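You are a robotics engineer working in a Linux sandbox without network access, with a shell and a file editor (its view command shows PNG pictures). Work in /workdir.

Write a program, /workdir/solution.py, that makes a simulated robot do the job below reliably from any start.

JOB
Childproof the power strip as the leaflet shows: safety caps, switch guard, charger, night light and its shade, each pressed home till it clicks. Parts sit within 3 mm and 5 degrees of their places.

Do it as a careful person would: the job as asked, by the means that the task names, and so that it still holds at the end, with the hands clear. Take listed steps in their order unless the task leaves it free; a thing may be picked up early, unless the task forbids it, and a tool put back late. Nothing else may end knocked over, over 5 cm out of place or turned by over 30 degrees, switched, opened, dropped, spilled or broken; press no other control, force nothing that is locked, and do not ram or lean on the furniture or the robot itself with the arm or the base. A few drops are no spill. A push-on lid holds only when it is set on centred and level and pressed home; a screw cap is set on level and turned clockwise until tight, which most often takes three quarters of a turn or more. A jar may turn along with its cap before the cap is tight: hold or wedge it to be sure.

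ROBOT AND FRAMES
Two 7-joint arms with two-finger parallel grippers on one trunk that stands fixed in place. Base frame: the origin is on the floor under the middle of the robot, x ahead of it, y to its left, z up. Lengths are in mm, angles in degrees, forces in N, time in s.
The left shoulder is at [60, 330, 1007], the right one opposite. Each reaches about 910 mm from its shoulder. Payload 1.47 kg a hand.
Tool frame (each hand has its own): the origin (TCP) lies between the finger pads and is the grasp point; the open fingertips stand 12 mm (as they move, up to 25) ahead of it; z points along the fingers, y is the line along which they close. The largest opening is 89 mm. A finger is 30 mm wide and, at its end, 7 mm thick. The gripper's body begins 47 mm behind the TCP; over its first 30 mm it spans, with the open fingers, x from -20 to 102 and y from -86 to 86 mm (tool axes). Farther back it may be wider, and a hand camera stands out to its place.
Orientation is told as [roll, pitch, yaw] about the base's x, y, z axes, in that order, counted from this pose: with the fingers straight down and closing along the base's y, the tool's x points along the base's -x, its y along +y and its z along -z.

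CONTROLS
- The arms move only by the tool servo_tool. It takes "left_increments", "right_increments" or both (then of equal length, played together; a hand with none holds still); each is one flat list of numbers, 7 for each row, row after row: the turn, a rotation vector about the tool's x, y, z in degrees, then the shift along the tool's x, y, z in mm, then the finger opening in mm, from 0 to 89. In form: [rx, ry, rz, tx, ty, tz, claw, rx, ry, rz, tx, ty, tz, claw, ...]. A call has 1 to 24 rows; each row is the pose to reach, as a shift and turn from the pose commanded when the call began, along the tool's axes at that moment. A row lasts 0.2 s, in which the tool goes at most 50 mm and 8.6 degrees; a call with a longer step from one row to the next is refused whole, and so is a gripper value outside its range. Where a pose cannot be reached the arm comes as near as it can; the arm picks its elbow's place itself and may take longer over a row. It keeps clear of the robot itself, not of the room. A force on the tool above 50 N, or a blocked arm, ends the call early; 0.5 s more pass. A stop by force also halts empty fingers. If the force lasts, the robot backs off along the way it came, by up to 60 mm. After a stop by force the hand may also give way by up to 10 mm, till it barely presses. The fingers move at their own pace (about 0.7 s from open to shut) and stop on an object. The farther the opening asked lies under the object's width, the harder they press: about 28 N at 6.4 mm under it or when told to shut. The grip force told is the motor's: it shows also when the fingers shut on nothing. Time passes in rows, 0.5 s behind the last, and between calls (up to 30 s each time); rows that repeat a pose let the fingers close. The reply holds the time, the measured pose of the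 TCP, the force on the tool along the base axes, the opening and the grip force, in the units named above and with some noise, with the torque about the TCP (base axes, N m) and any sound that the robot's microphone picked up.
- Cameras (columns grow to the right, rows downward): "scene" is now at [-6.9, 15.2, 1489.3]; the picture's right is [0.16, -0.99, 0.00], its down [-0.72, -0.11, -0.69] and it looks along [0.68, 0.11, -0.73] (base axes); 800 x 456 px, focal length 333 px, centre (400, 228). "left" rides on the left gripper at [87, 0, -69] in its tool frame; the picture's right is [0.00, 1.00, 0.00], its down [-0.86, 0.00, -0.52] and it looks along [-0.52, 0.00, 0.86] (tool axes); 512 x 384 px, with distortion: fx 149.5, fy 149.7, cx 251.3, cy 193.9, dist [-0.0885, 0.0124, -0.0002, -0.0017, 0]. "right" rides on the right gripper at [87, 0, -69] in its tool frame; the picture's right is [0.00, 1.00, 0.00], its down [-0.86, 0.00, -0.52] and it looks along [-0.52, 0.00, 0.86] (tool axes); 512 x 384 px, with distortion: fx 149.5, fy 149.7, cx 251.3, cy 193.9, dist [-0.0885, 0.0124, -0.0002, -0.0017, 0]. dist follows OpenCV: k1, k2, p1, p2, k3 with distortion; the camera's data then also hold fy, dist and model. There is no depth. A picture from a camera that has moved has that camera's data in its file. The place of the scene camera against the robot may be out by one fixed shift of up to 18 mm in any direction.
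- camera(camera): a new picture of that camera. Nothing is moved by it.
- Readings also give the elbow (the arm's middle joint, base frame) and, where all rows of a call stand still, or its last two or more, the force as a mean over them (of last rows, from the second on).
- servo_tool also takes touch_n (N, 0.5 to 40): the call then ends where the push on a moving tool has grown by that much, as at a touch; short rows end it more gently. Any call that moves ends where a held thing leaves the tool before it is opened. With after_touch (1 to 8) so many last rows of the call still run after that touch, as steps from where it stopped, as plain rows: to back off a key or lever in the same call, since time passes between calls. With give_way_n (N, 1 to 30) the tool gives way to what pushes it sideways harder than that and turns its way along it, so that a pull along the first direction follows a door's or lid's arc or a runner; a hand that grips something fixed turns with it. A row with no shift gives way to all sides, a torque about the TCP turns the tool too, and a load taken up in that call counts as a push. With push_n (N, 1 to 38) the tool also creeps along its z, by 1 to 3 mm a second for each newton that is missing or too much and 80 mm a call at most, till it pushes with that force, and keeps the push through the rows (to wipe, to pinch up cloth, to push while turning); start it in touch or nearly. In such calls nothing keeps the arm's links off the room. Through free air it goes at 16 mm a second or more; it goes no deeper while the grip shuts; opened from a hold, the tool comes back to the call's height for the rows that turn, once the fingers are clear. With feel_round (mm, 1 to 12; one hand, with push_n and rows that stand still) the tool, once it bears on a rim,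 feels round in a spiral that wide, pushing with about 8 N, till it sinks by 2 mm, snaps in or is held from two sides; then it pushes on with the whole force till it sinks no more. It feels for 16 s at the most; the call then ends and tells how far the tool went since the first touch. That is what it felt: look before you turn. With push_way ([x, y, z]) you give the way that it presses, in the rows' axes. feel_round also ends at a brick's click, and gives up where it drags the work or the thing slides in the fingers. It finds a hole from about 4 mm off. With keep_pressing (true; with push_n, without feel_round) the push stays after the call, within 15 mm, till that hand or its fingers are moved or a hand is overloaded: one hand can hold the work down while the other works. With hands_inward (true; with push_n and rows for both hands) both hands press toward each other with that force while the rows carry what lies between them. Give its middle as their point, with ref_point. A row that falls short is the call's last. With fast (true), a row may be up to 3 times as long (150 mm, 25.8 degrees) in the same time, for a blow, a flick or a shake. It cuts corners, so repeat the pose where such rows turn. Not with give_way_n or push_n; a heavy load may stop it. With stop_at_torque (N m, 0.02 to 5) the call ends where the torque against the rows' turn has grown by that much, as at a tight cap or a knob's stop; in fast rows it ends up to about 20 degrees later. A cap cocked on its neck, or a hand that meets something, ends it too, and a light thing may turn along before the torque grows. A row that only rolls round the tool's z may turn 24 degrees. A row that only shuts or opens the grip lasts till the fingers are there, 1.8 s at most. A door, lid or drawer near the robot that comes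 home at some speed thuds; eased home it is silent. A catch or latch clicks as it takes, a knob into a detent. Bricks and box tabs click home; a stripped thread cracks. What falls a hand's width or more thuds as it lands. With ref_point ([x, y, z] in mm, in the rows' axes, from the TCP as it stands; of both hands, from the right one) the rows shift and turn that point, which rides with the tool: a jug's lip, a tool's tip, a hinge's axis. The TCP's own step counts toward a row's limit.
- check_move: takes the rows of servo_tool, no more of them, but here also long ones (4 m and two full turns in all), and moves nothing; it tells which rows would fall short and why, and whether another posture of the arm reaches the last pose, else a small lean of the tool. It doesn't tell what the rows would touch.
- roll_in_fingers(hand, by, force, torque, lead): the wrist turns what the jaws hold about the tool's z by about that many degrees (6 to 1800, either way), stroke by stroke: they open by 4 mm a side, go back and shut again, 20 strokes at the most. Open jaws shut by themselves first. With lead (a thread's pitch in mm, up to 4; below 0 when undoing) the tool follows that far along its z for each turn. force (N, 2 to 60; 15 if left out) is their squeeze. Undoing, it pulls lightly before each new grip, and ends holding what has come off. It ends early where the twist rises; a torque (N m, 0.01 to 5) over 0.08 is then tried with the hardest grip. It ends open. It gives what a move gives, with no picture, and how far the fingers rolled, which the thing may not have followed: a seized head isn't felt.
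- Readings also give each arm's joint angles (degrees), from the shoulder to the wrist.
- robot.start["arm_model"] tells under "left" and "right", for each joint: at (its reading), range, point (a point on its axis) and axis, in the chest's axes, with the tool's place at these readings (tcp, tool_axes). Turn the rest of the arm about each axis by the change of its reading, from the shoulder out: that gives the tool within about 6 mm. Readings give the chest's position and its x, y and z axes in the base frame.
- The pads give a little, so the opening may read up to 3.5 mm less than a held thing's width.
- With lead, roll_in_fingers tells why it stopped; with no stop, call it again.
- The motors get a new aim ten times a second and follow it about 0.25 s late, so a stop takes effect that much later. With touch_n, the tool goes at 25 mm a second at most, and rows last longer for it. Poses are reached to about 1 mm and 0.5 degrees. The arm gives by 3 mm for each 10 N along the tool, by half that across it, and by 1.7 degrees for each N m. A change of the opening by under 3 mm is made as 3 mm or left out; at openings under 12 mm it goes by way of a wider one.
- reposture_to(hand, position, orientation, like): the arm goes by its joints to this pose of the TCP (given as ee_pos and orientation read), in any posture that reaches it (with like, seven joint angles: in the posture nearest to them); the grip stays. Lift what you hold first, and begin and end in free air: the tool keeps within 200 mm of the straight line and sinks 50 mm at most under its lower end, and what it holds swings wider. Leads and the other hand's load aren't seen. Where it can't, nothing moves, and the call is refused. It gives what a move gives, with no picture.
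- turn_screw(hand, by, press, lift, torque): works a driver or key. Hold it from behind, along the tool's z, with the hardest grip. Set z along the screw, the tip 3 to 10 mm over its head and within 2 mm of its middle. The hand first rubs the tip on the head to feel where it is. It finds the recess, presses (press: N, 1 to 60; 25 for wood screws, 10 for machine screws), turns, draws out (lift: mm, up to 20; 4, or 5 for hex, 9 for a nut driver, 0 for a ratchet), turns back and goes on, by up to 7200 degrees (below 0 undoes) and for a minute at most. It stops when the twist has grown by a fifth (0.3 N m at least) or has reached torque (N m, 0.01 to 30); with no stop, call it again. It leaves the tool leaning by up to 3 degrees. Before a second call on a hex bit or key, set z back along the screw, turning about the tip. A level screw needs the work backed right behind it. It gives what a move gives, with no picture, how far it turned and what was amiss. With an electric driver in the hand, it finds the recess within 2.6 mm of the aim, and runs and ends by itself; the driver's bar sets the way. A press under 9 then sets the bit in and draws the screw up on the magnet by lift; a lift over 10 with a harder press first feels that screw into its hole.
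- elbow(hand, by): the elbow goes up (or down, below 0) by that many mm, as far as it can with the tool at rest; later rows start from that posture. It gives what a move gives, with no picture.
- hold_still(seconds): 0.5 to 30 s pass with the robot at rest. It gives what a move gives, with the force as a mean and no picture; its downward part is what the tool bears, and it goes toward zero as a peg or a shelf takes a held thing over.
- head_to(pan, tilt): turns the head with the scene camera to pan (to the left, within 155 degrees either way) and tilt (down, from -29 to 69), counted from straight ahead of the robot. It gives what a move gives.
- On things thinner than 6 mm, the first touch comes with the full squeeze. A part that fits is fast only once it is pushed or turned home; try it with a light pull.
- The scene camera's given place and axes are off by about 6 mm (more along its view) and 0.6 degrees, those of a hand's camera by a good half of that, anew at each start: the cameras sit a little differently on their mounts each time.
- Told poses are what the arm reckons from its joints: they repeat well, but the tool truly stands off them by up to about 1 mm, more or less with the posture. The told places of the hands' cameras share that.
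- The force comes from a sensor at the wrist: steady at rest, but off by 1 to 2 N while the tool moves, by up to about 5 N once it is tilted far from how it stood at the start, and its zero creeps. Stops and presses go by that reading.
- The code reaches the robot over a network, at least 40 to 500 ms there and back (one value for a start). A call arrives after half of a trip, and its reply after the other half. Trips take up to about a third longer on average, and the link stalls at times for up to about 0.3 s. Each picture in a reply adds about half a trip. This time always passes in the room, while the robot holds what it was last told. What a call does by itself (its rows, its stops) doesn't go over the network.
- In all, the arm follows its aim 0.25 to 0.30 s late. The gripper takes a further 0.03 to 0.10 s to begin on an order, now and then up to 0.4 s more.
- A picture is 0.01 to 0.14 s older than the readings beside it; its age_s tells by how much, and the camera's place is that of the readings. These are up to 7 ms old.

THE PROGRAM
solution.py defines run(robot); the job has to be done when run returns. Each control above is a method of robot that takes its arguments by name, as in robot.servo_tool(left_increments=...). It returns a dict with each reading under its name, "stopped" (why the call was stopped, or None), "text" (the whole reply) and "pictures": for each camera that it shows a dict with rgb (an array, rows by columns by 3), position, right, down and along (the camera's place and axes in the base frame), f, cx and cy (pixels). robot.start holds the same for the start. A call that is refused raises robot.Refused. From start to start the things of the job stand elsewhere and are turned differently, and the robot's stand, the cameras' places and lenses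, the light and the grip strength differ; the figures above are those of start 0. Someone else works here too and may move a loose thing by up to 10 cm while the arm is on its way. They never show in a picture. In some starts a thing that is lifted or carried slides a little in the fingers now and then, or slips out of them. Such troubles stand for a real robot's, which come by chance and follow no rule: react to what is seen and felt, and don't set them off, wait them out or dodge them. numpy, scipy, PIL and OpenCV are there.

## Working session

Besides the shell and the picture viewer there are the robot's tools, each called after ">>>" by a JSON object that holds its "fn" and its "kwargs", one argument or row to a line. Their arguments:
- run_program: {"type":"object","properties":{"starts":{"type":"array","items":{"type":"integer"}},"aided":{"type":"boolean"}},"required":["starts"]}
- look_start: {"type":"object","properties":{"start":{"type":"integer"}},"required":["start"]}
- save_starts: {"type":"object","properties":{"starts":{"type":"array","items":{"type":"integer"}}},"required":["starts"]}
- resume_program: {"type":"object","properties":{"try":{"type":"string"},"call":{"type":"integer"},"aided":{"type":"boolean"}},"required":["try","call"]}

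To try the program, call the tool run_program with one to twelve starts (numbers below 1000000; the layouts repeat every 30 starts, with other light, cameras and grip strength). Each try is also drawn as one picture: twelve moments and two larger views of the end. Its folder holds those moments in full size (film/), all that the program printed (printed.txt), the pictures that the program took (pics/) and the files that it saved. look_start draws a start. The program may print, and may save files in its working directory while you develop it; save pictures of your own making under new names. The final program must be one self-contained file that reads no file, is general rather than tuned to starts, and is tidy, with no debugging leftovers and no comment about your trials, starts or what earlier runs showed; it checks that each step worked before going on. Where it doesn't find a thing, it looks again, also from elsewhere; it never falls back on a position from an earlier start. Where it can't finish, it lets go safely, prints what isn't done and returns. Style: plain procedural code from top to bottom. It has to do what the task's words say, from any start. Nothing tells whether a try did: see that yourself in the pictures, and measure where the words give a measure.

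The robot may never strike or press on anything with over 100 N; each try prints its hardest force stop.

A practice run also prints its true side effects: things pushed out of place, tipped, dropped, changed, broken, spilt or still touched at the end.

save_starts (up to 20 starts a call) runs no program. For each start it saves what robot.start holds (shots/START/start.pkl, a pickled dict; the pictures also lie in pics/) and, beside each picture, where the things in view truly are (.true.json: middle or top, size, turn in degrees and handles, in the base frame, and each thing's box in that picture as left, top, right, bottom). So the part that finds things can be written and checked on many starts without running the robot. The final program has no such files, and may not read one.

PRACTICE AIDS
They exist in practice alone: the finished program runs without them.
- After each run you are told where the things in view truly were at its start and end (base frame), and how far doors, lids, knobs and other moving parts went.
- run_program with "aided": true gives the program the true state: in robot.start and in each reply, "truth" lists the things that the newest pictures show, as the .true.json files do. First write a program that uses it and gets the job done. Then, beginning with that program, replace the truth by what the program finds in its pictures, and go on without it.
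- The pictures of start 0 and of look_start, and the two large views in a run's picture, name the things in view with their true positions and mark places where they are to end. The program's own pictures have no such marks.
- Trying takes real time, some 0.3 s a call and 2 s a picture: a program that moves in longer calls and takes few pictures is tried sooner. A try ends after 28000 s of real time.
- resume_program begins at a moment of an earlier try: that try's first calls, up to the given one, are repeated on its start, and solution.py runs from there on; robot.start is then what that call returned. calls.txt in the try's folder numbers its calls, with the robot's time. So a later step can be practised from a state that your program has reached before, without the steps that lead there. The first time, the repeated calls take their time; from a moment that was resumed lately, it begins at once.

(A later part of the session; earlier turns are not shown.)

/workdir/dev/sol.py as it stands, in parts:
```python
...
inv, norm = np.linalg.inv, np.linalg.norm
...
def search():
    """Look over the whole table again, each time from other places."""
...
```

>>> {"fn": "run_program", "kwargs": {
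  "starts": [302,305,308,311,314,317,320,323,326,329],
  "aided": false
}}

```text
start 302: the program ran to its end; ended at 547 s after 300 calls; force stops 0; side effects: none; picture: runs/032_start302/film.png
truly, at the start (base frame, mm): power strip middle [620.0, 14.0, 767.0], turned 178.0 degrees; outlet safety cap middle [514.0, 214.0, 752.0], turned -156.0 degrees; outlet safety cap middle [569.0, 303.0, 761.0], turned 0.0 degrees; outlet safety cap middle [469.0, -112.0, 752.0], turned -8.0 degrees; outlet safety cap middle [592.0, -235.0, 761.0], turned 178.0 degrees; switch guard middle [707.0, -248.0, 775.0], turned -82.0 degrees; wall charger middle [673.0, -150.0, 777.0], turned -88.0 degrees; plug-in night light middle [649.0, 389.0, 775.0], turned -96.0 degrees; night light shade middle [684.0, 292.0, 782.0], turned -93.0 degrees; left plug parts board middle [601.0, 347.0, 753.0], turned -93.0 degrees; right plug parts board middle [625.0, -192.0, 753.0], turned -94.0 degrees
truly, at the end (base frame, mm): power strip middle [620.0, 14.0, 767.0], turned 178.0 degrees; outlet safety cap middle [595.0, 49.0, 782.0], turned 178.0 degrees; outlet safety cap middle [539.0, 51.0, 782.0], turned 178.0 degrees; outlet safety cap middle [651.0, 47.0, 782.0], turned 178.0 degrees; outlet safety cap middle [593.0, -19.0, 782.0], turned 178.0 degrees; switch guard middle [705.0, 10.0, 795.0], turned 178.0 degrees; wall charger middle [537.0, -17.0, 797.0], turned 178.0 degrees; plug-in night light middle [649.0, -22.0, 795.0], turned 178.0 degrees; night light shade middle [649.0, -22.0, 827.0], turned -112.0 degrees; left plug parts board middle [601.0, 347.0, 753.0], turned -93.0 degrees

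start 305: the program ran to its end; ended at 606 s after 317 calls; force stops 0; side effects: none; picture: runs/032_start305/film.png
truly, at the start (base frame, mm): power strip middle [660.0, 120.0, 767.0], turned -90.0 degrees; outlet safety cap middle [546.0, 502.0, 752.0], turned 33.0 degrees; outlet safety cap middle [547.0, 239.0, 752.0], turned -96.0 degrees; outlet safety cap middle [482.0, -166.0, 752.0], turned -130.0 degrees; outlet safety cap middle [653.0, -261.0, 752.0], turned 86.0 degrees; switch guard middle [715.0, -180.0, 775.0], turned -78.0 degrees; wall charger middle [675.0, -85.0, 777.0], turned -84.0 degrees; plug-in night light middle [676.0, 428.0, 775.0], turned -86.0 degrees; night light shade middle [727.0, 338.0, 782.0], turned -83.0 degrees; right plug parts board middle [630.0, -130.0, 753.0], turned -90.0 degrees; left plug parts board middle [636.0, 377.0, 753.0], turned -83.0 degrees
truly, at the end (base frame, mm): power strip middle [659.0, 119.0, 767.0], turned -90.0 degrees; outlet safety cap middle [693.0, 93.0, 782.0], turned -90.0 degrees; outlet safety cap middle [625.0, 149.0, 783.0], turned -90.0 degrees; outlet safety cap middle [625.0, 37.0, 782.0], turned -90.0 degrees; outlet safety cap middle [625.0, 93.0, 782.0], turned -90.0 degrees; switch guard middle [659.0, 204.0, 795.0], turned -90.0 degrees; wall charger middle [693.0, 37.0, 797.0], turned -90.0 degrees; plug-in night light middle [693.0, 149.0, 796.0], turned -90.0 degrees; night light shade middle [693.0, 149.0, 827.0], turned -114.0 degrees; left plug parts board middle [636.0, 377.0, 753.0], turned -83.0 degrees

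start 308: the program ran to its end; ended at 528 s after 291 calls; force stops 0; side effects: none; picture: runs/032_start308/film.png
truly, at the start (base frame, mm): power strip middle [660.0, 70.0, 767.0], turned -90.0 degrees; outlet safety cap middle [535.0, 371.0, 761.0], turned -89.0 degrees; outlet safety cap middle [576.0, 278.0, 761.0], turned 0.0 degrees; outlet safety cap middle [485.0, -253.0, 752.0], turned 111.0 degrees; outlet safety cap middle [611.0, -222.0, 761.0], turned -176.0 degrees; switch guard middle [726.0, -223.0, 775.0], turned -76.0 degrees; wall charger middle [683.0, -130.0, 777.0], turned -82.0 degrees; plug-in night light middle [620.0, 474.0, 762.0], turned 68.0 degrees; night light shade middle [690.0, 268.0, 782.0], turned -93.0 degrees; left plug parts board middle [608.0, 322.0, 753.0], turned -93.0 degrees
truly, at the end (base frame, mm): power strip middle [659.0, 70.0, 767.0], turned -90.0 degrees; outlet safety cap middle [625.0, 100.0, 782.0], turned -90.0 degrees; outlet safety cap middle [626.0, 44.0, 782.0], turned -90.0 degrees; outlet safety cap middle [694.0, 45.0, 782.0], turned -90.0 degrees; outlet safety cap middle [626.0, -12.0, 782.0], turned -90.0 degrees; switch guard middle [659.0, 155.0, 795.0], turned -90.0 degrees; wall charger middle [694.0, -11.0, 797.0], turned -90.0 degrees; plug-in night light middle [693.0, 101.0, 796.0], turned -90.0 degrees; night light shade middle [693.0, 101.0, 827.0], turned -122.0 degrees; left plug parts board middle [608.0, 322.0, 753.0], turned -93.0 degrees

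start 311: the program ran to its end; ended at 491 s after 320 calls; force stops 0; side effects: none; picture: runs/032_start311/film.png
truly, at the start (base frame, mm): power strip middle [621.0, -16.0, 767.0], turned 27.0 degrees; outlet safety cap middle [546.0, 345.0, 752.0], turned -88.0 degrees; outlet safety cap middle [600.0, 175.0, 761.0], turned 3.0 degrees; outlet safety cap middle [594.0, -320.0, 761.0], turned -39.0 degrees; outlet safety cap middle [768.0, -177.0, 752.0], turned -172.0 degrees; switch guard middle [706.0, -337.0, 775.0], turned -86.0 degrees; wall charger middle [680.0, -237.0, 777.0], turned -92.0 degrees; plug-in night light middle [675.0, 265.0, 775.0], turned -93.0 degrees; night light shade middle [715.0, 170.0, 782.0], turned -90.0 degrees; left plug parts board middle [630.0, 220.0, 753.0], turned -90.0 degrees
truly, at the end (base frame, mm): power strip middle [621.0, -16.0, 767.0], turned 27.0 degrees; outlet safety cap middle [710.0, -9.0, 782.0], turned 27.0 degrees; outlet safety cap middle [629.0, 26.0, 782.0], turned 27.0 degrees; outlet safety cap middle [610.0, -60.0, 782.0], turned 27.0 degrees; outlet safety cap middle [660.0, -35.0, 783.0], turned 27.0 degrees; switch guard middle [545.0, -55.0, 795.0], turned 27.0 degrees; wall charger middle [678.0, 52.0, 797.0], turned 27.0 degrees; plug-in night light middle [579.0, 0.0, 795.0], turned 27.0 degrees; night light shade middle [579.0, 0.0, 827.0], turned -100.0 degrees

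start 314: the program ran to its end; ended at 618 s after 352 calls; force stops 0; side effects: none; picture: runs/032_start314/film.png
truly, at the start (base frame, mm): power strip middle [633.0, -50.0, 767.0], turned 167.0 degrees; outlet safety cap middle [479.0, 148.0, 752.0], turned -6.0 degrees; outlet safety cap middle [610.0, 168.0, 761.0], turned -2.0 degrees; outlet safety cap middle [522.0, -398.0, 752.0], turned -159.0 degrees; outlet safety cap middle [585.0, -326.0, 761.0], turned 177.0 degrees; switch guard middle [699.0, -341.0, 775.0], turned -83.0 degrees; wall charger middle [667.0, -243.0, 777.0], turned -89.0 degrees; plug-in night light middle [601.0, 378.0, 761.0], turned -84.0 degrees; night light shade middle [724.0, 154.0, 782.0], turned -95.0 degrees; left plug parts board middle [643.0, 211.0, 753.0], turned -95.0 degrees; right plug parts board middle [618.0, -284.0, 753.0], turned -95.0 degrees
truly, at the end (base frame, mm): power strip middle [656.0, 16.0, 767.0], turned 170.0 degrees; outlet safety cap middle [636.0, 54.0, 782.0], turned 170.0 degrees; outlet safety cap middle [581.0, 64.0, 782.0], turned 170.0 degrees; outlet safety cap middle [692.0, 44.0, 781.0], turned 170.0 degrees; outlet safety cap middle [624.0, -12.0, 782.0], turned 170.0 degrees; switch guard middle [740.0, 1.0, 795.0], turned 170.0 degrees; wall charger middle [569.0, -2.0, 797.0], turned 170.0 degrees; plug-in night light middle [679.0, -23.0, 795.0], turned 170.0 degrees; night light shade middle [679.0, -23.0, 827.0], turned -130.0 degrees; right plug parts board middle [618.0, -284.0, 753.0], turned -95.0 degrees

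start 317: the program ran to its end; ended at 535 s after 265 calls; force stops 1, the hardest at 50 N; side effects: none; picture: runs/032_start317/film.png
truly, at the start (base frame, mm): power strip middle [624.0, 72.0, 767.0], turned -5.0 degrees; outlet safety cap middle [553.0, 349.0, 761.0], turned -92.0 degrees; outlet safety cap middle [588.0, 255.0, 761.0], turned -3.0 degrees; outlet safety cap middle [548.0, -300.0, 752.0], turned 47.0 degrees; outlet safety cap middle [476.0, -170.0, 752.0], turned 154.0 degrees; switch guard middle [707.0, -242.0, 775.0], turned -87.0 degrees; wall charger middle [683.0, -142.0, 777.0], turned -93.0 degrees; plug-in night light middle [672.0, 336.0, 775.0], turned -99.0 degrees; night light shade middle [701.0, 237.0, 782.0], turned -96.0 degrees; right plug parts board middle [632.0, -179.0, 753.0], turned -99.0 degrees; left plug parts board middle [623.0, 296.0, 753.0], turned -96.0 degrees
truly, at the end (base frame, mm): power strip middle [624.0, 72.0, 767.0], turned -5.0 degrees; outlet safety cap middle [591.0, 40.0, 782.0], turned -5.0 degrees; outlet safety cap middle [653.0, 103.0, 782.0], turned -5.0 degrees; outlet safety cap middle [647.0, 36.0, 782.0], turned -5.0 degrees; outlet safety cap middle [703.0, 31.0, 781.0], turned -5.0 degrees; switch guard middle [539.0, 79.0, 795.0], turned -5.0 degrees; wall charger middle [709.0, 98.0, 797.0], turned -5.0 degrees; plug-in night light middle [597.0, 108.0, 795.0], turned -5.0 degrees; night light shade middle [597.0, 108.0, 827.0], turned -102.0 degrees; left plug parts board middle [623.0, 296.0, 753.0], turned -96.0 degrees

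start 320: the program ran to its end; ended at 511 s after 279 calls; force stops 0; side effects: none; picture: runs/032_start320/film.png
truly, at the start (base frame, mm): power strip middle [660.0, 70.0, 767.0], turned -90.0 degrees; outlet safety cap middle [545.0, 364.0, 761.0], turned -65.0 degrees; outlet safety cap middle [619.0, 296.0, 761.0], turned 24.0 degrees; outlet safety cap middle [487.0, -154.0, 752.0], turned 26.0 degrees; outlet safety cap middle [613.0, -219.0, 761.0], turned -175.0 degrees; switch guard middle [728.0, -217.0, 775.0], turned -75.0 degrees; wall charger middle [623.0, -296.0, 759.0], turned 138.0 degrees; plug-in night light middle [657.0, 407.0, 775.0], turned -72.0 degrees; night light shade middle [728.0, 333.0, 782.0], turned -69.0 degrees; left plug parts board middle [631.0, 349.0, 753.0], turned -69.0 degrees; right plug parts board middle [640.0, -172.0, 753.0], turned -87.0 degrees
truly, at the end (base frame, mm): power strip middle [660.0, 70.0, 767.0], turned -90.0 degrees; outlet safety cap middle [626.0, 100.0, 782.0], turned -90.0 degrees; outlet safety cap middle [626.0, 44.0, 782.0], turned -90.0 degrees; outlet safety cap middle [694.0, 44.0, 782.0], turned -90.0 degrees; outlet safety cap middle [626.0, -12.0, 782.0], turned -90.0 degrees; switch guard middle [660.0, 155.0, 795.0], turned -90.0 degrees; wall charger middle [694.0, -12.0, 797.0], turned -90.0 degrees; plug-in night light middle [694.0, 100.0, 795.0], turned -90.0 degrees; night light shade middle [694.0, 100.0, 827.0], turned -99.0 degrees; left plug parts board middle [631.0, 349.0, 753.0], turned -69.0 degrees

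start 323: the program ran to its end; ended at 471 s after 288 calls; force stops 0; side effects: none; picture: runs/032_start323/film.png
truly, at the start (base frame, mm): power strip middle [659.0, 17.0, 767.0], turned -146.0 degrees; outlet safety cap middle [531.0, 362.0, 752.0], turned -153.0 degrees; outlet safety cap middle [662.0, 241.0, 761.0], turned 4.0 degrees; outlet safety cap middle [590.0, -196.0, 761.0], turned -92.0 degrees; outlet safety cap middle [641.0, -283.0, 761.0], turned -175.0 degrees; switch guard middle [756.0, -281.0, 775.0], turned -75.0 degrees; wall charger middle [698.0, -398.0, 760.0], turned 30.0 degrees; plug-in night light middle [734.0, 333.0, 775.0], turned -92.0 degrees; night light shade middle [777.0, 239.0, 782.0], turned -89.0 degrees
truly, at the end (base frame, mm): power strip middle [659.0, 17.0, 767.0], turned -146.0 degrees; outlet safety cap middle [665.0, 62.0, 782.0], turned -146.0 degrees; outlet safety cap middle [619.0, 31.0, 782.0], turned -146.0 degrees; outlet safety cap middle [572.0, 0.0, 782.0], turned -146.0 degrees; outlet safety cap middle [656.0, -26.0, 782.0], turned -146.0 degrees; switch guard middle [730.0, 64.0, 795.0], turned 34.0 degrees; wall charger middle [610.0, -57.0, 797.0], turned -146.0 degrees; plug-in night light middle [703.0, 5.0, 795.0], turned -146.0 degrees; night light shade middle [703.0, 5.0, 827.0], turned -112.0 degrees

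start 326: the program ran to its end; ended at 646 s after 368 calls; force stops 0; side effects: none; picture: runs/032_start326/film.png
truly, at the start (base frame, mm): power strip middle [710.0, 120.0, 767.0], turned -90.0 degrees; outlet safety cap middle [604.0, 416.0, 761.0], turned -91.0 degrees; outlet safety cap middle [646.0, 493.0, 753.0], turned 84.0 degrees; outlet safety cap middle [546.0, -23.0, 752.0], turned 99.0 degrees; outlet safety cap middle [622.0, -194.0, 761.0], turned -178.0 degrees; switch guard middle [737.0, -200.0, 775.0], turned -78.0 degrees; wall charger middle [697.0, -104.0, 777.0], turned -84.0 degrees; plug-in night light middle [545.0, 216.0, 761.0], turned 24.0 degrees; night light shade middle [755.0, 307.0, 782.0], turned -95.0 degrees; left plug parts board middle [675.0, 364.0, 753.0], turned -95.0 degrees; right plug parts board middle [652.0, -149.0, 753.0], turned -90.0 degrees
truly, at the end (base frame, mm): power strip middle [708.0, 120.0, 767.0], turned -90.0 degrees; outlet safety cap middle [675.0, 150.0, 782.0], turned -90.0 degrees; outlet safety cap middle [674.0, 94.0, 782.0], turned -90.0 degrees; outlet safety cap middle [742.0, 94.0, 782.0], turned -90.0 degrees; outlet safety cap middle [674.0, 38.0, 782.0], turned -90.0 degrees; switch guard middle [709.0, 205.0, 795.0], turned -91.0 degrees; wall charger middle [742.0, 38.0, 797.0], turned -90.0 degrees; plug-in night light middle [743.0, 150.0, 795.0], turned -90.0 degrees; night light shade middle [743.0, 150.0, 827.0], turned -129.0 degrees

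start 329: the program ran to its end; ended at 441 s after 272 calls; force stops 0; side effects: none; picture: runs/032_start329/film.png
truly, at the start (base frame, mm): power strip middle [660.0, 170.0, 767.0], turned -90.0 degrees; outlet safety cap middle [484.0, 312.0, 752.0], turned 30.0 degrees; outlet safety cap middle [577.0, 545.0, 753.0], turned 95.0 degrees; outlet safety cap middle [544.0, -26.0, 761.0], turned -96.0 degrees; outlet safety cap middle [619.0, -202.0, 752.0], turned -77.0 degrees; switch guard middle [702.0, -124.0, 775.0], turned -79.0 degrees; wall charger middle [664.0, -28.0, 777.0], turned -85.0 degrees; plug-in night light middle [675.0, 465.0, 775.0], turned -93.0 degrees; night light shade middle [715.0, 370.0, 782.0], turned -90.0 degrees; right plug parts board middle [618.0, -73.0, 753.0], turned -91.0 degrees; left plug parts board middle [630.0, 420.0, 753.0], turned -90.0 degrees
truly, at the end (base frame, mm): power strip middle [660.0, 170.0, 767.0], turned -90.0 degrees; outlet safety cap middle [694.0, 144.0, 782.0], turned -90.0 degrees; outlet safety cap middle [626.0, 144.0, 782.0], turned -90.0 degrees; outlet safety cap middle [626.0, 200.0, 782.0], turned -90.0 degrees; outlet safety cap middle [626.0, 88.0, 782.0], turned -90.0 degrees; switch guard middle [660.0, 255.0, 795.0], turned -90.0 degrees; wall charger middle [694.0, 88.0, 797.0], turned -90.0 degrees; plug-in night light middle [694.0, 200.0, 795.0], turned -90.0 degrees; night light shade middle [694.0, 200.0, 827.0], turned -114.0 degrees; left plug parts board middle [630.0, 420.0, 753.0], turned -90.0 degrees
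```

```bash
cd /workdir; for d in runs/032_*; do echo "== $d: [$(cat $d/printed.txt | tr '\n' '|')]"; done; python - <<'E'
import numpy as np
# strip x,y,yaw ; caps x4 ; guard ; charger ; light ; shade   (reported end poses)
R={302:"620 14 178 595 49 539 51 651 47 593 -19 705 10 537 -17 649 -22 649 -22",
305:"659 119 -90 693 93 625 149 625 37 625 93 659 204 693 37 693 149 693 149",
308:"659 70 -90 625 100 626 44 694 45 626 -12 659 155 694 -11 693 101 693 101",
311:"621 -16 27 710 -9 629 26 610 -60 660 -35 545 -55 678 52 579 0 579 0",
314:"656 16 170 636 54 581 64 692 44 624 -12 740 1 569 -2 679 -23 679 -23",
317:"624 72 -5 591 40 653 103 647 36 703 31 539 79 709 98 597 108 597 108",
320:"660 70 -90 626 100 626 44 694 44 626 -12 660 155 694 -12 694 100 694 100",
323:"659 17 -146 665 62 619 31 572 0 656 -26 730 64 610 -57 703 5 703 5",
326:"708 120 -90 675 150 674 94 742 94 674 38 709 205 742 38 743 150 743 150",
329:"660 170 -90 694 144 626 144 626 200 626 88 660 255 694 88 694 200 694 200"}
caps=np.array([(-30,-34),(26,-34),(82,-34),(26,34)]);rest=np.array([(-85,0),(82,34),(-30,34),(-30,34)])
for k,s in R.items():
    v=np.array(s.split(),float);a=np.radians(v[2]);p=(v[3:].reshape(-1,2)-v[:2])@np.array([[np.cos(a),-np.sin(a)],[np.sin(a),np.cos(a)]])
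    d=np.linalg.norm(p[:4,None]-caps,axis=2);print(k,sorted(d.argmin(1).tolist()),round(max(d.min(1).max(),np.linalg.norm(p[4:]-rest,axis=1).max()),1))
E
awk '$4=="servo_tool"{d=$2-p; printf "%s:%.1f ", $1,d} $4!="servo_tool"{printf "%s ", substr($4,1,1)} {p=$2}' runs/032_start317/calls.txt | cut -c1-2200
```

```text
== runs/032_start302: []
== runs/032_start305: []
== runs/032_start308: []
== runs/032_start311: []
== runs/032_start314: []
== runs/032_start317: []
== runs/032_start320: []
== runs/032_start323: []
== runs/032_start326: []
== runs/032_start329: []
302 [0, 1, 2, 3] 1.0
305 [0, 1, 2, 3] 0.0
308 [0, 1, 2, 3] 1.4
311 [0, 1, 2, 3] 0.8
314 [0, 1, 2, 3] 1.3
317 [0, 1, 2, 3] 0.8
320 [0, 1, 2, 3] 0.0
323 [0, 1, 2, 3] 0.8
326 [0, 1, 2, 3] 1.0
329 [0, 1, 2, 3] 0.0
r r c r c r c r c r r c r c r c r c r r c r c r c r c r r c r c r c r r c r c 40:2.7 r c 43:1.5 44:2.3 45:1.3 46:2.7 47:1.5 r c 50:1.5 51:4.0 52:5.7 53:1.4 54:1.5 55:2.0 r c r c 60:2.5 r 62:1.4 c 64:1.6 65:2.4 66:1.6 67:2.6 68:1.4 r c 71:1.5 72:3.9 73:6.7 74:1.4 75:1.7 r r c r c 81:2.4 r 83:1.4 c 85:1.5 86:3.2 87:1.5 88:2.6 89:1.4 90:1.4 r r r r r r c 98:2.3 99:4.1 100:3.8 101:1.4 102:1.4 103:1.9 r 105:1.4 c r c 109:2.4 r 111:1.5 c 113:1.5 114:3.0 115:2.0 116:2.4 117:1.5 r c 120:1.5 121:3.7 122:6.8 123:1.4 124:1.5 125:1.7 126:1.3 127:4.7 128:1.3 129:1.2 130:1.3 131:1.2 132:1.2 133:1.3 134:1.2 135:1.3 136:1.2 137:1.3 138:1.4 139:1.2 140:1.4 141:2.0 r c r 145:1.5 c 147:2.5 r c 150:1.6 151:2.6 152:1.7 153:2.6 154:1.4 r 156:1.5 c 158:1.5 159:4.0 160:1.2 161:1.2 162:1.3 163:1.4 164:1.3 165:1.2 166:1.4 167:1.5 168:1.5 169:1.6 170:1.3 171:5.0 172:1.3 173:1.2 174:1.2 175:1.3 176:1.2 177:1.4 178:1.4 179:2.1 r c r 183:2.3 c 185:3.7 r 187:1.4 c 189:1.5 190:3.3 191:1.9 192:2.8 193:1.4 r 195:1.5 c 197:1.6 198:4.0 199:5.2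 200:1.4 201:1.5 202:1.8 r r c r c 208:3.2 r c 211:1.5 212:3.4 213:2.1 214:2.6 215:1.3 r c 218:1.5 219:4.0 220:3.5 221:1.4 222:1.4 223:1.9 r c r 227:1.5 c 229:3.3 r c 232:1.5 233:3.2 234:2.2 235:2.7 236:1.4 r 238:1.4 c 240:1.5 241:4.0 242:1.1 243:1.3 244:1.1 245:1.2 246:1.2 247:1.2 248:1.4 249:1.6 250:1.7 251:1.6 252:1.2 253:5.0 254:1.2 255:1.3 256:1.2 257:1.2 258:1.3 259:1.2 260:1.3 261:1.2 262:1.6 263:1.5 r 
```

View /workdir/runs/032_start314/film.png

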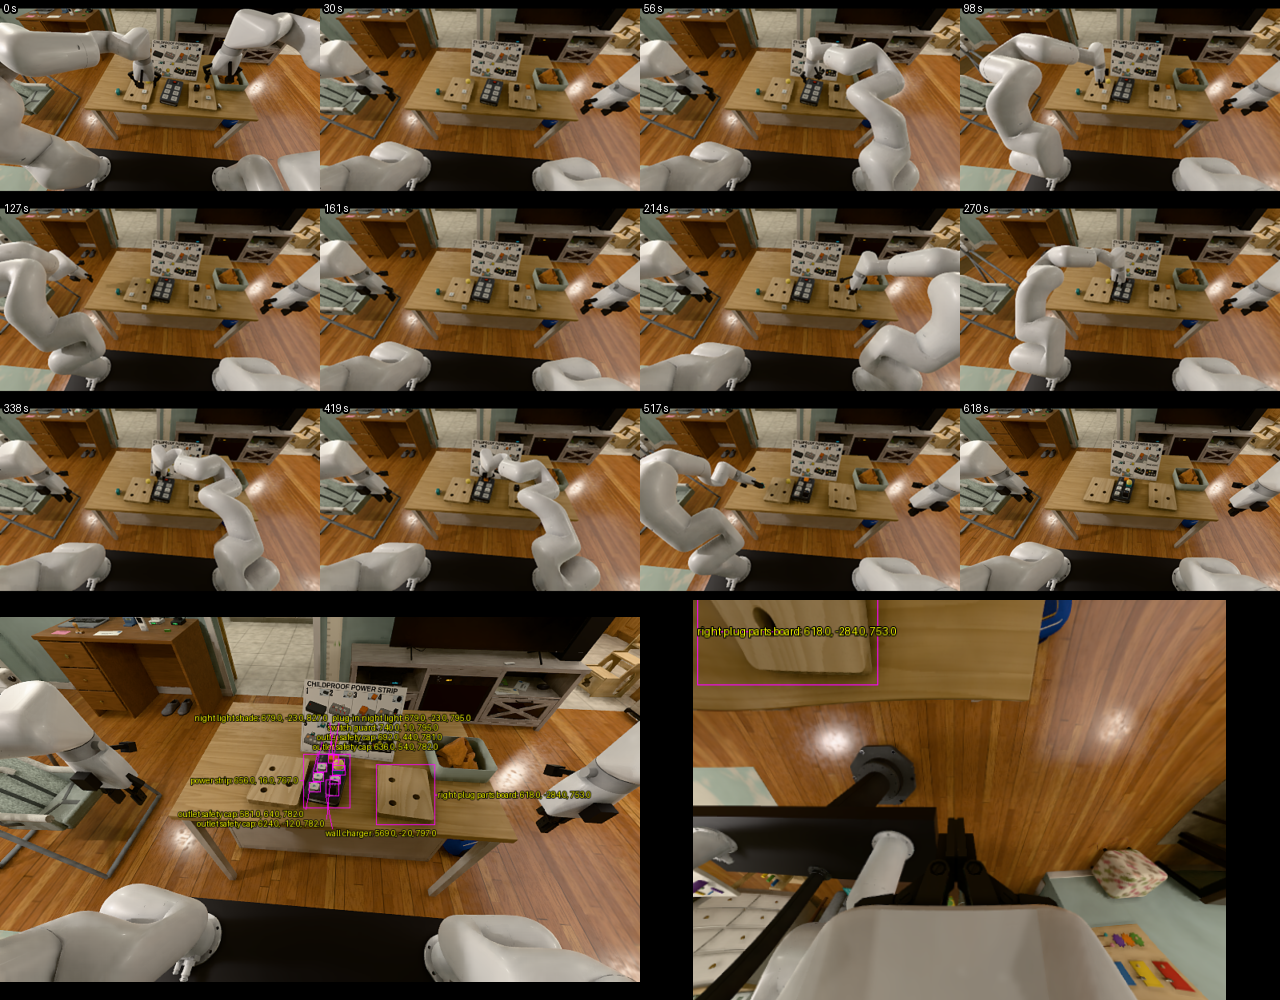

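```bash
cd /workdir; cat > solution.py <<'E'
def run(robot):
    s = robot.start
    print(s["stopped"], s.get("heard"), s["t"], s["left_force"], s["right_force"], s["left_ee_pos"], s["right_ee_pos"], s["left_grip_width"], s["right_grip_width"])
E
```

```text
(no output)
```

>>> {"fn": "resume_program", "kwargs": {
  "try": "032_start317",
  "call": 138
}}

```text
start 317: the program ran to its end; ended at 294 s after 0 calls; force stops 0; side effects: strip cover4 is still touched; picture: runs/033_start317/film.png
truly, at the start (base frame, mm): power strip middle [624.0, 72.0, 767.0], turned -5.0 degrees; outlet safety cap middle [553.0, 349.0, 761.0], turned -92.0 degrees; outlet safety cap middle [588.0, 255.0, 761.0], turned -3.0 degrees; outlet safety cap middle [548.0, -300.0, 752.0], turned 47.0 degrees; outlet safety cap middle [476.0, -170.0, 752.0], turned 154.0 degrees; switch guard middle [707.0, -242.0, 775.0], turned -87.0 degrees; wall charger middle [683.0, -142.0, 777.0], turned -93.0 degrees; plug-in night light middle [672.0, 336.0, 775.0], turned -99.0 degrees; night light shade middle [701.0, 237.0, 782.0], turned -96.0 degrees; right plug parts board middle [632.0, -179.0, 753.0], turned -99.0 degrees; left plug parts board middle [623.0, 296.0, 753.0], turned -96.0 degrees
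truly, at the end (base frame, mm): power strip middle [624.0, 72.0, 767.0], turned -5.0 degrees; outlet safety cap middle [591.0, 40.0, 782.0], turned -5.0 degrees; outlet safety cap middle [653.0, 103.0, 782.0], turned -5.0 degrees; outlet safety cap middle [647.0, 36.0, 782.0], turned -5.0 degrees; outlet safety cap middle [703.0, 30.0, 781.0], turned -5.0 degrees; switch guard middle [707.0, -242.0, 775.0], turned -87.0 degrees; wall charger middle [683.0, -142.0, 777.0], turned -93.0 degrees; plug-in night light middle [672.0, 336.0, 775.0], turned -99.0 degrees; night light shade middle [701.0, 237.0, 782.0], turned -96.0 degrees; power strip leaflet middle [934.0, -62.0, 873.0], turned -82.0 degrees; right plug parts board middle [632.0, -179.0, 753.0], turned -99.0 degrees; left plug parts board middle [623.0, 296.0, 753.0], turned -96.0 degrees
None None 293.5 [-0.2, -0.3, 0.4] [1.7, -0.3, 25.9] [329.7, 519.8, 1000.2] [711.1, 29.1, 824.5] 44.0 0.0
```

```bash
cd /workdir; cp dev/sol.py solution.py; md5sum solution.py runs/032_start317/solution.py
```

```text
663d74eebd1d1d2a112b948fa62bf3f3  solution.py
663d74eebd1d1d2a112b948fa62bf3f3  runs/032_start317/solution.py
```

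```bash
cd /workdir; cat > /tmp/probe.py <<'E'
def run(robot):
    s = robot.start
    print(s["stopped"], s.get("heard"), s["t"], s["left_force"], s["right_force"], s["left_ee_pos"], s["right_ee_pos"], s["left_grip_width"], s["right_grip_width"])
E
cp /tmp/probe.py solution.py
```

```text
(no output)
```

>>> {"fn": "resume_program", "kwargs": {
  "try": "032_start317",
  "call": 139
}}

```text
start 317: the program ran to its end; ended at 295 s after 0 calls; force stops 0; side effects: strip cover4 is still touched; picture: runs/034_start317/film.png
truly, at the start (base frame, mm): power strip middle [624.0, 72.0, 767.0], turned -5.0 degrees; outlet safety cap middle [553.0, 349.0, 761.0], turned -92.0 degrees; outlet safety cap middle [588.0, 255.0, 761.0], turned -3.0 degrees; outlet safety cap middle [548.0, -300.0, 752.0], turned 47.0 degrees; outlet safety cap middle [476.0, -170.0, 752.0], turned 154.0 degrees; switch guard middle [707.0, -242.0, 775.0], turned -87.0 degrees; wall charger middle [683.0, -142.0, 777.0], turned -93.0 degrees; plug-in night light middle [672.0, 336.0, 775.0], turned -99.0 degrees; night light shade middle [701.0, 237.0, 782.0], turned -96.0 degrees; right plug parts board middle [632.0, -179.0, 753.0], turned -99.0 degrees; left plug parts board middle [623.0, 296.0, 753.0], turned -96.0 degrees
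truly, at the end (base frame, mm): power strip middle [624.0, 72.0, 767.0], turned -5.0 degrees; outlet safety cap middle [591.0, 41.0, 782.0], turned -5.0 degrees; outlet safety cap middle [653.0, 103.0, 782.0], turned -5.0 degrees; outlet safety cap middle [647.0, 36.0, 782.0], turned -5.0 degrees; outlet safety cap middle [703.0, 30.0, 781.0], turned -5.0 degrees; switch guard middle [707.0, -242.0, 775.0], turned -87.0 degrees; wall charger middle [683.0, -142.0, 777.0], turned -93.0 degrees; plug-in night light middle [672.0, 336.0, 775.0], turned -99.0 degrees; night light shade middle [701.0, 237.0, 782.0], turned -96.0 degrees; power strip leaflet middle [934.0, -62.0, 873.0], turned -82.0 degrees; right plug parts board middle [632.0, -179.0, 753.0], turned -99.0 degrees; left plug parts board middle [623.0, 296.0, 753.0], turned -96.0 degrees
None None 294.8 [-0.3, -0.4, 0.4] [1.8, -0.2, 25.9] [329.7, 519.8, 1000.2] [711.4, 28.9, 824.6] 44.0 0.0
```

>>> {"fn": "resume_program", "kwargs": {
  "try": "032_start317",
  "call": 137
}}

```text
start 317: the program ran to its end; ended at 293 s after 0 calls; force stops 0; side effects: strip cover4 is still touched; picture: runs/035_start317/film.png
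truly, at the start (base frame, mm): power strip middle [624.0, 72.0, 767.0], turned -5.0 degrees; outlet safety cap middle [553.0, 349.0, 761.0], turned -92.0 degrees; outlet safety cap middle [588.0, 255.0, 761.0], turned -3.0 degrees; outlet safety cap middle [548.0, -300.0, 752.0], turned 47.0 degrees; outlet safety cap middle [476.0, -170.0, 752.0], turned 154.0 degrees; switch guard middle [707.0, -242.0, 775.0], turned -87.0 degrees; wall charger middle [683.0, -142.0, 777.0], turned -93.0 degrees; plug-in night light middle [672.0, 336.0, 775.0], turned -99.0 degrees; night light shade middle [701.0, 237.0, 782.0], turned -96.0 degrees; right plug parts board middle [632.0, -179.0, 753.0], turned -99.0 degrees; left plug parts board middle [623.0, 296.0, 753.0], turned -96.0 degrees
truly, at the end (base frame, mm): power strip middle [624.0, 72.0, 767.0], turned -5.0 degrees; outlet safety cap middle [591.0, 40.0, 782.0], turned -5.0 degrees; outlet safety cap middle [653.0, 103.0, 782.0], turned -5.0 degrees; outlet safety cap middle [647.0, 36.0, 782.0], turned -5.0 degrees; outlet safety cap middle [703.0, 30.0, 781.0], turned -5.0 degrees; switch guard middle [707.0, -242.0, 775.0], turned -87.0 degrees; wall charger middle [683.0, -142.0, 777.0], turned -93.0 degrees; plug-in night light middle [672.0, 336.0, 775.0], turned -99.0 degrees; night light shade middle [701.0, 237.0, 782.0], turned -96.0 degrees; power strip leaflet middle [934.0, -62.0, 873.0], turned -82.0 degrees; right plug parts board middle [632.0, -179.0, 753.0], turned -99.0 degrees; left plug parts board middle [623.0, 296.0, 753.0], turned -96.0 degrees
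None snap 292.2 [-0.1, -0.1, 0.3] [1.9, 0.2, 23.4] [329.7, 519.8, 1000.2] [711.2, 29.2, 824.5] 44.0 0.0
```

```bash
cd /workdir; cp dev/sol.py solution.py; md5sum solution.py runs/032_start317/solution.py
```

```text
663d74eebd1d1d2a112b948fa62bf3f3  solution.py
663d74eebd1d1d2a112b948fa62bf3f3  runs/032_start317/solution.py
```

```bash
cd /workdir; python - <<'E'
import re,glob,collections
H=collections.defaultdict(list);noclick=[]
for f in sorted(glob.glob('runs/02[0-7]*/log.txt')):
    kind=None;prev=None;lines=open(f).read().splitlines()
    for i,l in enumerate(lines):
        m=re.search(r' inspect (\w+)',l)
        if m: kind=m[1]
        m=re.search(r'c(\d+) +\. servo (\w) (\{.*?\}) \[(.*?)\] \[(.*?)\] F \[(.*?)\] w (\S+)(.*)',l)
        if not m: continue
        n=int(m[1]);F=float(m[6].split()[2]);snap='snap' in m[8]
        if snap and m[3]=='{}' and prev and prev[0]==n-1: H[kind].append(round(prev[1]))
        if F>38 and m[3]=='{}': noclick.append((f[5:17],kind,n,F,snap))
        prev=(n,F)
for k,v in H.items(): print(k,len(v),sorted(v)[::-1][:22])
print(noclick)
E
sed -n '134,141p' runs/032_start317/calls.txt
```

```text
guard 60 [31, 29, 29, 28, 27, 27, 26, 26, 26, 26, 26, 26, 26, 26, 25, 25, 25, 24, 24, 24, 23, 23]
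shade 58 [28, 28, 28, 28, 27, 26, 25, 25, 25, 24, 24, 24, 24, 23, 23, 23, 23, 22, 22, 22, 22, 22]
cap 31 [39, 30, 27, 27, 26, 26, 26, 25, 25, 25, 24, 24, 24, 24, 23, 23, 23, 22, 22, 21, 20, 20]
light 13 [28, 28, 27, 27, 26, 25, 23, 23, 23, 21, 21, 20, 6]
charger 11 [27, 26, 26, 25, 24, 24, 24, 22, 22, 20, 19]
[('020_start44/', 'cap', 111, 38.9, False)]
134 289.6 s servo_tool
135 290.9 s servo_tool
136 292.1 s servo_tool
137 293.4 s servo_tool
138 294.8 s servo_tool
139 296.0 s servo_tool
140 297.4 s servo_tool
141 299.4 s servo_tool
```

```bash
cd /workdir; md5sum solution.py
```

```text
663d74eebd1d1d2a112b948fa62bf3f3  solution.py
```

>>> {"fn": "run_program", "kwargs": {
  "starts": [420,423,426,429,432,435,438,441,444,447],
  "aided": false
}}

```text
start 420: the program ran to its end; ended at 660 s after 356 calls; force stops 0; side effects: none; picture: runs/036_start420/film.png
truly, at the start (base frame, mm): power strip middle [674.0, 121.0, 767.0], turned 134.0 degrees; outlet safety cap middle [655.0, 415.0, 761.0], turned -86.0 degrees; outlet safety cap middle [700.0, 325.0, 761.0], turned 3.0 degrees; outlet safety cap middle [857.0, -7.0, 752.0], turned -30.0 degrees; outlet safety cap middle [654.0, -262.0, 752.0], turned 56.0 degrees; switch guard middle [815.0, -180.0, 775.0], turned -78.0 degrees; wall charger middle [847.0, -249.0, 761.0], turned -88.0 degrees; plug-in night light middle [680.0, 515.0, 762.0], turned 23.0 degrees; night light shade middle [815.0, 320.0, 782.0], turned -90.0 degrees
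truly, at the end (base frame, mm): power strip middle [674.0, 121.0, 767.0], turned 134.0 degrees; outlet safety cap middle [642.0, 203.0, 782.0], turned 134.0 degrees; outlet safety cap middle [632.0, 116.0, 782.0], turned 134.0 degrees; outlet safety cap middle [681.0, 163.0, 782.0], turned 134.0 degrees; outlet safety cap middle [719.0, 122.0, 782.0], turned 134.0 degrees; switch guard middle [733.0, 59.0, 795.0], turned -46.0 degrees; wall charger middle [593.0, 156.0, 797.0], turned 134.0 degrees; plug-in night light middle [670.0, 75.0, 795.0], turned 134.0 degrees; night light shade middle [670.0, 75.0, 827.0], turned -145.0 degrees
No good grip on the cap; letting go.

start 423: the program ran to its end; ended at 552 s after 285 calls; force stops 0; side effects: none; picture: runs/036_start423/film.png
truly, at the start (base frame, mm): power strip middle [602.0, 40.0, 767.0], turned 21.0 degrees; outlet safety cap middle [555.0, 315.0, 761.0], turned -86.0 degrees; outlet safety cap middle [600.0, 225.0, 761.0], turned 3.0 degrees; outlet safety cap middle [505.0, -113.0, 752.0], turned 1.0 degrees; outlet safety cap middle [617.0, -354.0, 752.0], turned 50.0 degrees; switch guard middle [715.0, -280.0, 775.0], turned -78.0 degrees; wall charger middle [787.0, -165.0, 764.0], turned -4.0 degrees; plug-in night light middle [579.0, 423.0, 762.0], turned 19.0 degrees; night light shade middle [715.0, 220.0, 782.0], turned -90.0 degrees; left plug parts board middle [630.0, 270.0, 753.0], turned -90.0 degrees; right plug parts board middle [630.0, -230.0, 753.0], turned -90.0 degrees
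truly, at the end (base frame, mm): power strip middle [602.0, 40.0, 767.0], turned 21.0 degrees; outlet safety cap middle [614.0, 81.0, 782.0], turned 21.0 degrees; outlet safety cap middle [586.0, -3.0, 782.0], turned 21.0 degrees; outlet safety cap middle [639.0, 17.0, 781.0], turned 21.0 degrees; outlet safety cap middle [691.0, 38.0, 782.0], turned 21.0 degrees; switch guard middle [523.0, 9.0, 795.0], turned 21.0 degrees; wall charger middle [666.0, 101.0, 797.0], turned 21.0 degrees; plug-in night light middle [562.0, 60.0, 795.0], turned 21.0 degrees; night light shade middle [562.0, 60.0, 827.0], turned -120.0 degrees

start 426: the program ran to its end; ended at 567 s after 297 calls; force stops 0; side effects: none; picture: runs/036_start426/film.png
truly, at the start (base frame, mm): power strip middle [602.0, 55.0, 767.0], turned -160.0 degrees; outlet safety cap middle [577.0, 334.0, 761.0], turned -83.0 degrees; outlet safety cap middle [466.0, 215.0, 752.0], turned 87.0 degrees; outlet safety cap middle [549.0, -156.0, 761.0], turned -90.0 degrees; outlet safety cap middle [602.0, -242.0, 761.0], turned -173.0 degrees; switch guard middle [717.0, -238.0, 775.0], turned -73.0 degrees; wall charger middle [669.0, -146.0, 777.0], turned -79.0 degrees; plug-in night light middle [558.0, 446.0, 761.0], turned 95.0 degrees; night light shade middle [742.0, 248.0, 782.0], turned -87.0 degrees; right plug parts board middle [628.0, -195.0, 753.0], turned -85.0 degrees; left plug parts board middle [655.0, 293.0, 753.0], turned -87.0 degrees
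truly, at the end (base frame, mm): power strip middle [602.0, 55.0, 767.0], turned -160.0 degrees; outlet safety cap middle [566.0, 78.0, 782.0], turned -160.0 degrees; outlet safety cap middle [619.0, 97.0, 782.0], turned -160.0 degrees; outlet safety cap middle [513.0, 59.0, 782.0], turned -160.0 degrees; outlet safety cap middle [589.0, 14.0, 782.0], turned -160.0 degrees; switch guard middle [682.0, 84.0, 795.0], turned 20.0 degrees; wall charger middle [537.0, -5.0, 797.0], turned -160.0 degrees; plug-in night light middle [642.0, 33.0, 795.0], turned -160.0 degrees; night light shade middle [642.0, 33.0, 827.0], turned -127.0 degrees

start 429: the program ran to its end; ended at 672 s after 318 calls; force stops 0; side effects: none; picture: runs/036_start429/film.png
truly, at the start (base frame, mm): power strip middle [580.0, 98.0, 767.0], turned 162.0 degrees; outlet safety cap middle [549.0, 364.0, 761.0], turned -85.0 degrees; outlet safety cap middle [722.0, 451.0, 752.0], turned -97.0 degrees; outlet safety cap middle [561.0, -317.0, 752.0], turned -62.0 degrees; outlet safety cap middle [489.0, -255.0, 752.0], turned -111.0 degrees; switch guard middle [720.0, -214.0, 775.0], turned -72.0 degrees; wall charger middle [671.0, -123.0, 777.0], turned -78.0 degrees; plug-in night light middle [669.0, 365.0, 775.0], turned -92.0 degrees; night light shade middle [710.0, 271.0, 782.0], turned -89.0 degrees; left plug parts board middle [625.0, 320.0, 753.0], turned -89.0 degrees; right plug parts board middle [630.0, -172.0, 753.0], turned -84.0 degrees
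truly, at the end (base frame, mm): power strip middle [580.0, 98.0, 767.0], turned 162.0 degrees; outlet safety cap middle [512.0, 155.0, 782.0], turned 162.0 degrees; outlet safety cap middle [566.0, 138.0, 782.0], turned 162.0 degrees; outlet safety cap middle [545.0, 73.0, 782.0], turned 162.0 degrees; outlet safety cap middle [619.0, 121.0, 782.0], turned 162.0 degrees; switch guard middle [661.0, 72.0, 795.0], turned -18.0 degrees; wall charger middle [492.0, 90.0, 797.0], turned 162.0 degrees; plug-in night light middle [598.0, 56.0, 795.0], turned 162.0 degrees; night light shade middle [598.0, 56.0, 827.0], turned -137.0 degrees; left plug parts board middle [625.0, 320.0, 753.0], turned -89.0 degrees

start 432: the program ran to its end; ended at 565 s after 308 calls; force stops 0; side effects: none; picture: runs/036_start432/film.png
truly, at the start (base frame, mm): power strip middle [659.0, 17.0, 767.0], turned -5.0 degrees; outlet safety cap middle [551.0, 268.0, 761.0], turned -76.0 degrees; outlet safety cap middle [611.0, 187.0, 761.0], turned 13.0 degrees; outlet safety cap middle [483.0, -167.0, 753.0], turned -99.0 degrees; outlet safety cap middle [478.0, -292.0, 752.0], turned 7.0 degrees; switch guard middle [720.0, -296.0, 775.0], turned -81.0 degrees; wall charger middle [685.0, -200.0, 777.0], turned -87.0 degrees; plug-in night light middle [669.0, 289.0, 775.0], turned -83.0 degrees; night light shade middle [725.0, 203.0, 782.0], turned -80.0 degrees; left plug parts board middle [632.0, 237.0, 753.0], turned -80.0 degrees; right plug parts board middle [638.0, -242.0, 753.0], turned -93.0 degrees
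truly, at the end (base frame, mm): power strip middle [659.0, 17.0, 767.0], turned -5.0 degrees; outlet safety cap middle [626.0, -14.0, 781.0], turned -5.0 degrees; outlet safety cap middle [688.0, 49.0, 782.0], turned -5.0 degrees; outlet safety cap middle [682.0, -19.0, 782.0], turned -5.0 degrees; outlet safety cap middle [738.0, -23.0, 782.0], turned -5.0 degrees; switch guard middle [574.0, 24.0, 795.0], turned -4.0 degrees; wall charger middle [744.0, 44.0, 797.0], turned -5.0 degrees; plug-in night light middle [632.0, 53.0, 796.0], turned -5.0 degrees; night light shade middle [632.0, 53.0, 827.0], turned -79.0 degrees

start 435: the program ran to its end; ended at 548 s after 314 calls; force stops 0; side effects: none; picture: runs/036_start435/film.png
truly, at the start (base frame, mm): power strip middle [602.0, 60.0, 767.0], turned -148.0 degrees; outlet safety cap middle [637.0, 463.0, 752.0], turned -116.0 degrees; outlet safety cap middle [493.0, 286.0, 761.0], turned 24.0 degrees; outlet safety cap middle [534.0, -141.0, 761.0], turned -94.0 degrees; outlet safety cap middle [581.0, -230.0, 761.0], turned -177.0 degrees; switch guard middle [696.0, -232.0, 775.0], turned -77.0 degrees; wall charger middle [654.0, -138.0, 777.0], turned -83.0 degrees; plug-in night light middle [680.0, 377.0, 775.0], turned -96.0 degrees; night light shade middle [715.0, 280.0, 782.0], turned -93.0 degrees; right plug parts board middle [610.0, -184.0, 753.0], turned -89.0 degrees; left plug parts board middle [633.0, 334.0, 753.0], turned -93.0 degrees
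truly, at the end (base frame, mm): power strip middle [601.0, 60.0, 767.0], turned -148.0 degrees; outlet safety cap middle [609.0, 105.0, 782.0], turned -148.0 degrees; outlet safety cap middle [561.0, 76.0, 782.0], turned -148.0 degrees; outlet safety cap middle [597.0, 18.0, 782.0], turned -148.0 degrees; outlet safety cap middle [513.0, 46.0, 782.0], turned -148.0 degrees; switch guard middle [673.0, 105.0, 795.0], turned -148.0 degrees; wall charger middle [549.0, -11.0, 797.0], turned -148.0 degrees; plug-in night light middle [644.0, 47.0, 795.0], turned -148.0 degrees; night light shade middle [644.0, 47.0, 827.0], turned -103.0 degrees; left plug parts board middle [633.0, 334.0, 753.0], turned -93.0 degrees

start 438: the program ran to its end; ended at 532 s after 323 calls; force stops 0; side effects: none; picture: runs/036_start438/film.png
truly, at the start (base frame, mm): power strip middle [636.0, -31.0, 767.0], turned 179.0 degrees; outlet safety cap middle [640.0, 378.0, 752.0], turned -89.0 degrees; outlet safety cap middle [623.0, 212.0, 761.0], turned 0.0 degrees; outlet safety cap middle [604.0, -183.0, 761.0], turned -100.0 degrees; outlet safety cap middle [513.0, -199.0, 752.0], turned -41.0 degrees; switch guard middle [756.0, -291.0, 775.0], turned -83.0 degrees; wall charger middle [724.0, -193.0, 777.0], turned -89.0 degrees; plug-in night light middle [866.0, 329.0, 761.0], turned -110.0 degrees; night light shade middle [738.0, 201.0, 782.0], turned -93.0 degrees; right plug parts board middle [675.0, -234.0, 753.0], turned -95.0 degrees
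truly, at the end (base frame, mm): power strip middle [636.0, -31.0, 767.0], turned 179.0 degrees; outlet safety cap middle [666.0, 3.0, 782.0], turned 179.0 degrees; outlet safety cap middle [554.0, 4.0, 782.0], turned 179.0 degrees; outlet safety cap middle [610.0, -65.0, 782.0], turned 179.0 degrees; outlet safety cap middle [610.0, 3.0, 782.0], turned 179.0 degrees; switch guard middle [721.0, -32.0, 795.0], turned -1.0 degrees; wall charger middle [554.0, -64.0, 797.0], turned 179.0 degrees; plug-in night light middle [666.0, -66.0, 796.0], turned 179.0 degrees; night light shade middle [666.0, -66.0, 827.0], turned -101.0 degrees

start 441: the program ran to its end; ended at 584 s after 370 calls; force stops 0; side effects: none; picture: runs/036_start441/film.png
truly, at the start (base frame, mm): power strip middle [718.0, -138.0, 767.0], turned 94.0 degrees; outlet safety cap middle [478.0, 101.0, 752.0], turned 146.0 degrees; outlet safety cap middle [707.0, 246.0, 752.0], turned 135.0 degrees; outlet safety cap middle [605.0, -518.0, 752.0], turned 152.0 degrees; outlet safety cap middle [538.0, -243.0, 752.0], turned -178.0 degrees; switch guard middle [715.0, -430.0, 775.0], turned -78.0 degrees; wall charger middle [675.0, -335.0, 777.0], turned -84.0 degrees; plug-in night light middle [448.0, 170.0, 761.0], turned 13.0 degrees; night light shade middle [715.0, 70.0, 782.0], turned -90.0 degrees; left plug parts board middle [630.0, 120.0, 753.0], turned -90.0 degrees; right plug parts board middle [630.0, -380.0, 753.0], turned -90.0 degrees
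truly, at the end (base frame, mm): power strip middle [718.0, -138.0, 767.0], turned 94.0 degrees; outlet safety cap middle [754.0, -166.0, 781.0], turned 94.0 degrees; outlet safety cap middle [682.0, -115.0, 782.0], turned 94.0 degrees; outlet safety cap middle [746.0, -54.0, 782.0], turned 94.0 degrees; outlet safety cap middle [750.0, -110.0, 782.0], turned 94.0 degrees; switch guard middle [724.0, -223.0, 795.0], turned -86.0 degrees; wall charger middle [678.0, -59.0, 797.0], turned 94.0 degrees; plug-in night light middle [686.0, -171.0, 795.0], turned 94.0 degrees; night light shade middle [686.0, -171.0, 827.0], turned -88.0 degrees; right plug parts board middle [630.0, -380.0, 753.0], turned -90.0 degrees

start 444: the program ran to its end; ended at 647 s after 368 calls; force stops 0; side effects: none; picture: runs/036_start444/film.png
truly, at the start (base frame, mm): power strip middle [696.0, 14.0, 767.0], turned -102.0 degrees; outlet safety cap middle [526.0, 313.0, 761.0], turned -85.0 degrees; outlet safety cap middle [759.0, 342.0, 752.0], turned 169.0 degrees; outlet safety cap middle [545.0, -186.0, 761.0], turned -95.0 degrees; outlet safety cap middle [468.0, -273.0, 752.0], turned 171.0 degrees; switch guard middle [706.0, -281.0, 775.0], turned -78.0 degrees; wall charger middle [665.0, -186.0, 777.0], turned -84.0 degrees; plug-in night light middle [570.0, 446.0, 765.0], turned 98.0 degrees; night light shade middle [688.0, 221.0, 782.0], turned -89.0 degrees; left plug parts board middle [602.0, 269.0, 753.0], turned -89.0 degrees; right plug parts board middle [621.0, -231.0, 753.0], turned -90.0 degrees
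truly, at the end (base frame, mm): power strip middle [696.0, 14.0, 767.0], turned -102.0 degrees; outlet safety cap middle [669.0, 51.0, 781.0], turned -102.0 degrees; outlet safety cap middle [657.0, -4.0, 782.0], turned -102.0 degrees; outlet safety cap middle [645.0, -59.0, 782.0], turned -102.0 degrees; outlet safety cap middle [724.0, -19.0, 781.0], turned -102.0 degrees; switch guard middle [714.0, 97.0, 795.0], turned -103.0 degrees; wall charger middle [712.0, -73.0, 797.0], turned -102.0 degrees; plug-in night light middle [736.0, 36.0, 795.0], turned -102.0 degrees; night light shade middle [736.0, 36.0, 827.0], turned -103.0 degrees; left plug parts board middle [602.0, 269.0, 753.0], turned -89.0 degrees

start 447: the program ran to its end; ended at 576 s after 315 calls; force stops 0; side effects: none; picture: runs/036_start447/film.png
truly, at the start (base frame, mm): power strip middle [611.0, -8.0, 767.0], turned -6.0 degrees; outlet safety cap middle [465.0, 371.0, 752.0], turned 76.0 degrees; outlet safety cap middle [615.0, 242.0, 761.0], turned 11.0 degrees; outlet safety cap middle [491.0, -110.0, 752.0], turned -1.0 degrees; outlet safety cap middle [639.0, -341.0, 752.0], turned -101.0 degrees; switch guard middle [729.0, -260.0, 775.0], turned -75.0 degrees; wall charger middle [684.0, -167.0, 777.0], turned -81.0 degrees; plug-in night light middle [677.0, 341.0, 775.0], turned -85.0 degrees; night light shade middle [730.0, 253.0, 782.0], turned -82.0 degrees; right plug parts board middle [641.0, -214.0, 753.0], turned -87.0 degrees; left plug parts board middle [638.0, 290.0, 753.0], turned -82.0 degrees
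truly, at the end (base frame, mm): power strip middle [611.0, -8.0, 767.0], turned -6.0 degrees; outlet safety cap middle [640.0, 23.0, 782.0], turned -6.0 degrees; outlet safety cap middle [577.0, -39.0, 782.0], turned -6.0 degrees; outlet safety cap middle [633.0, -45.0, 782.0], turned -6.0 degrees; outlet safety cap middle [689.0, -51.0, 782.0], turned -6.0 degrees; switch guard middle [526.0, 1.0, 795.0], turned -6.0 degrees; wall charger middle [696.0, 17.0, 797.0], turned -6.0 degrees; plug-in night light middle [585.0, 29.0, 795.0], turned -6.0 degrees; night light shade middle [585.0, 29.0, 827.0], turned -112.0 degrees
```

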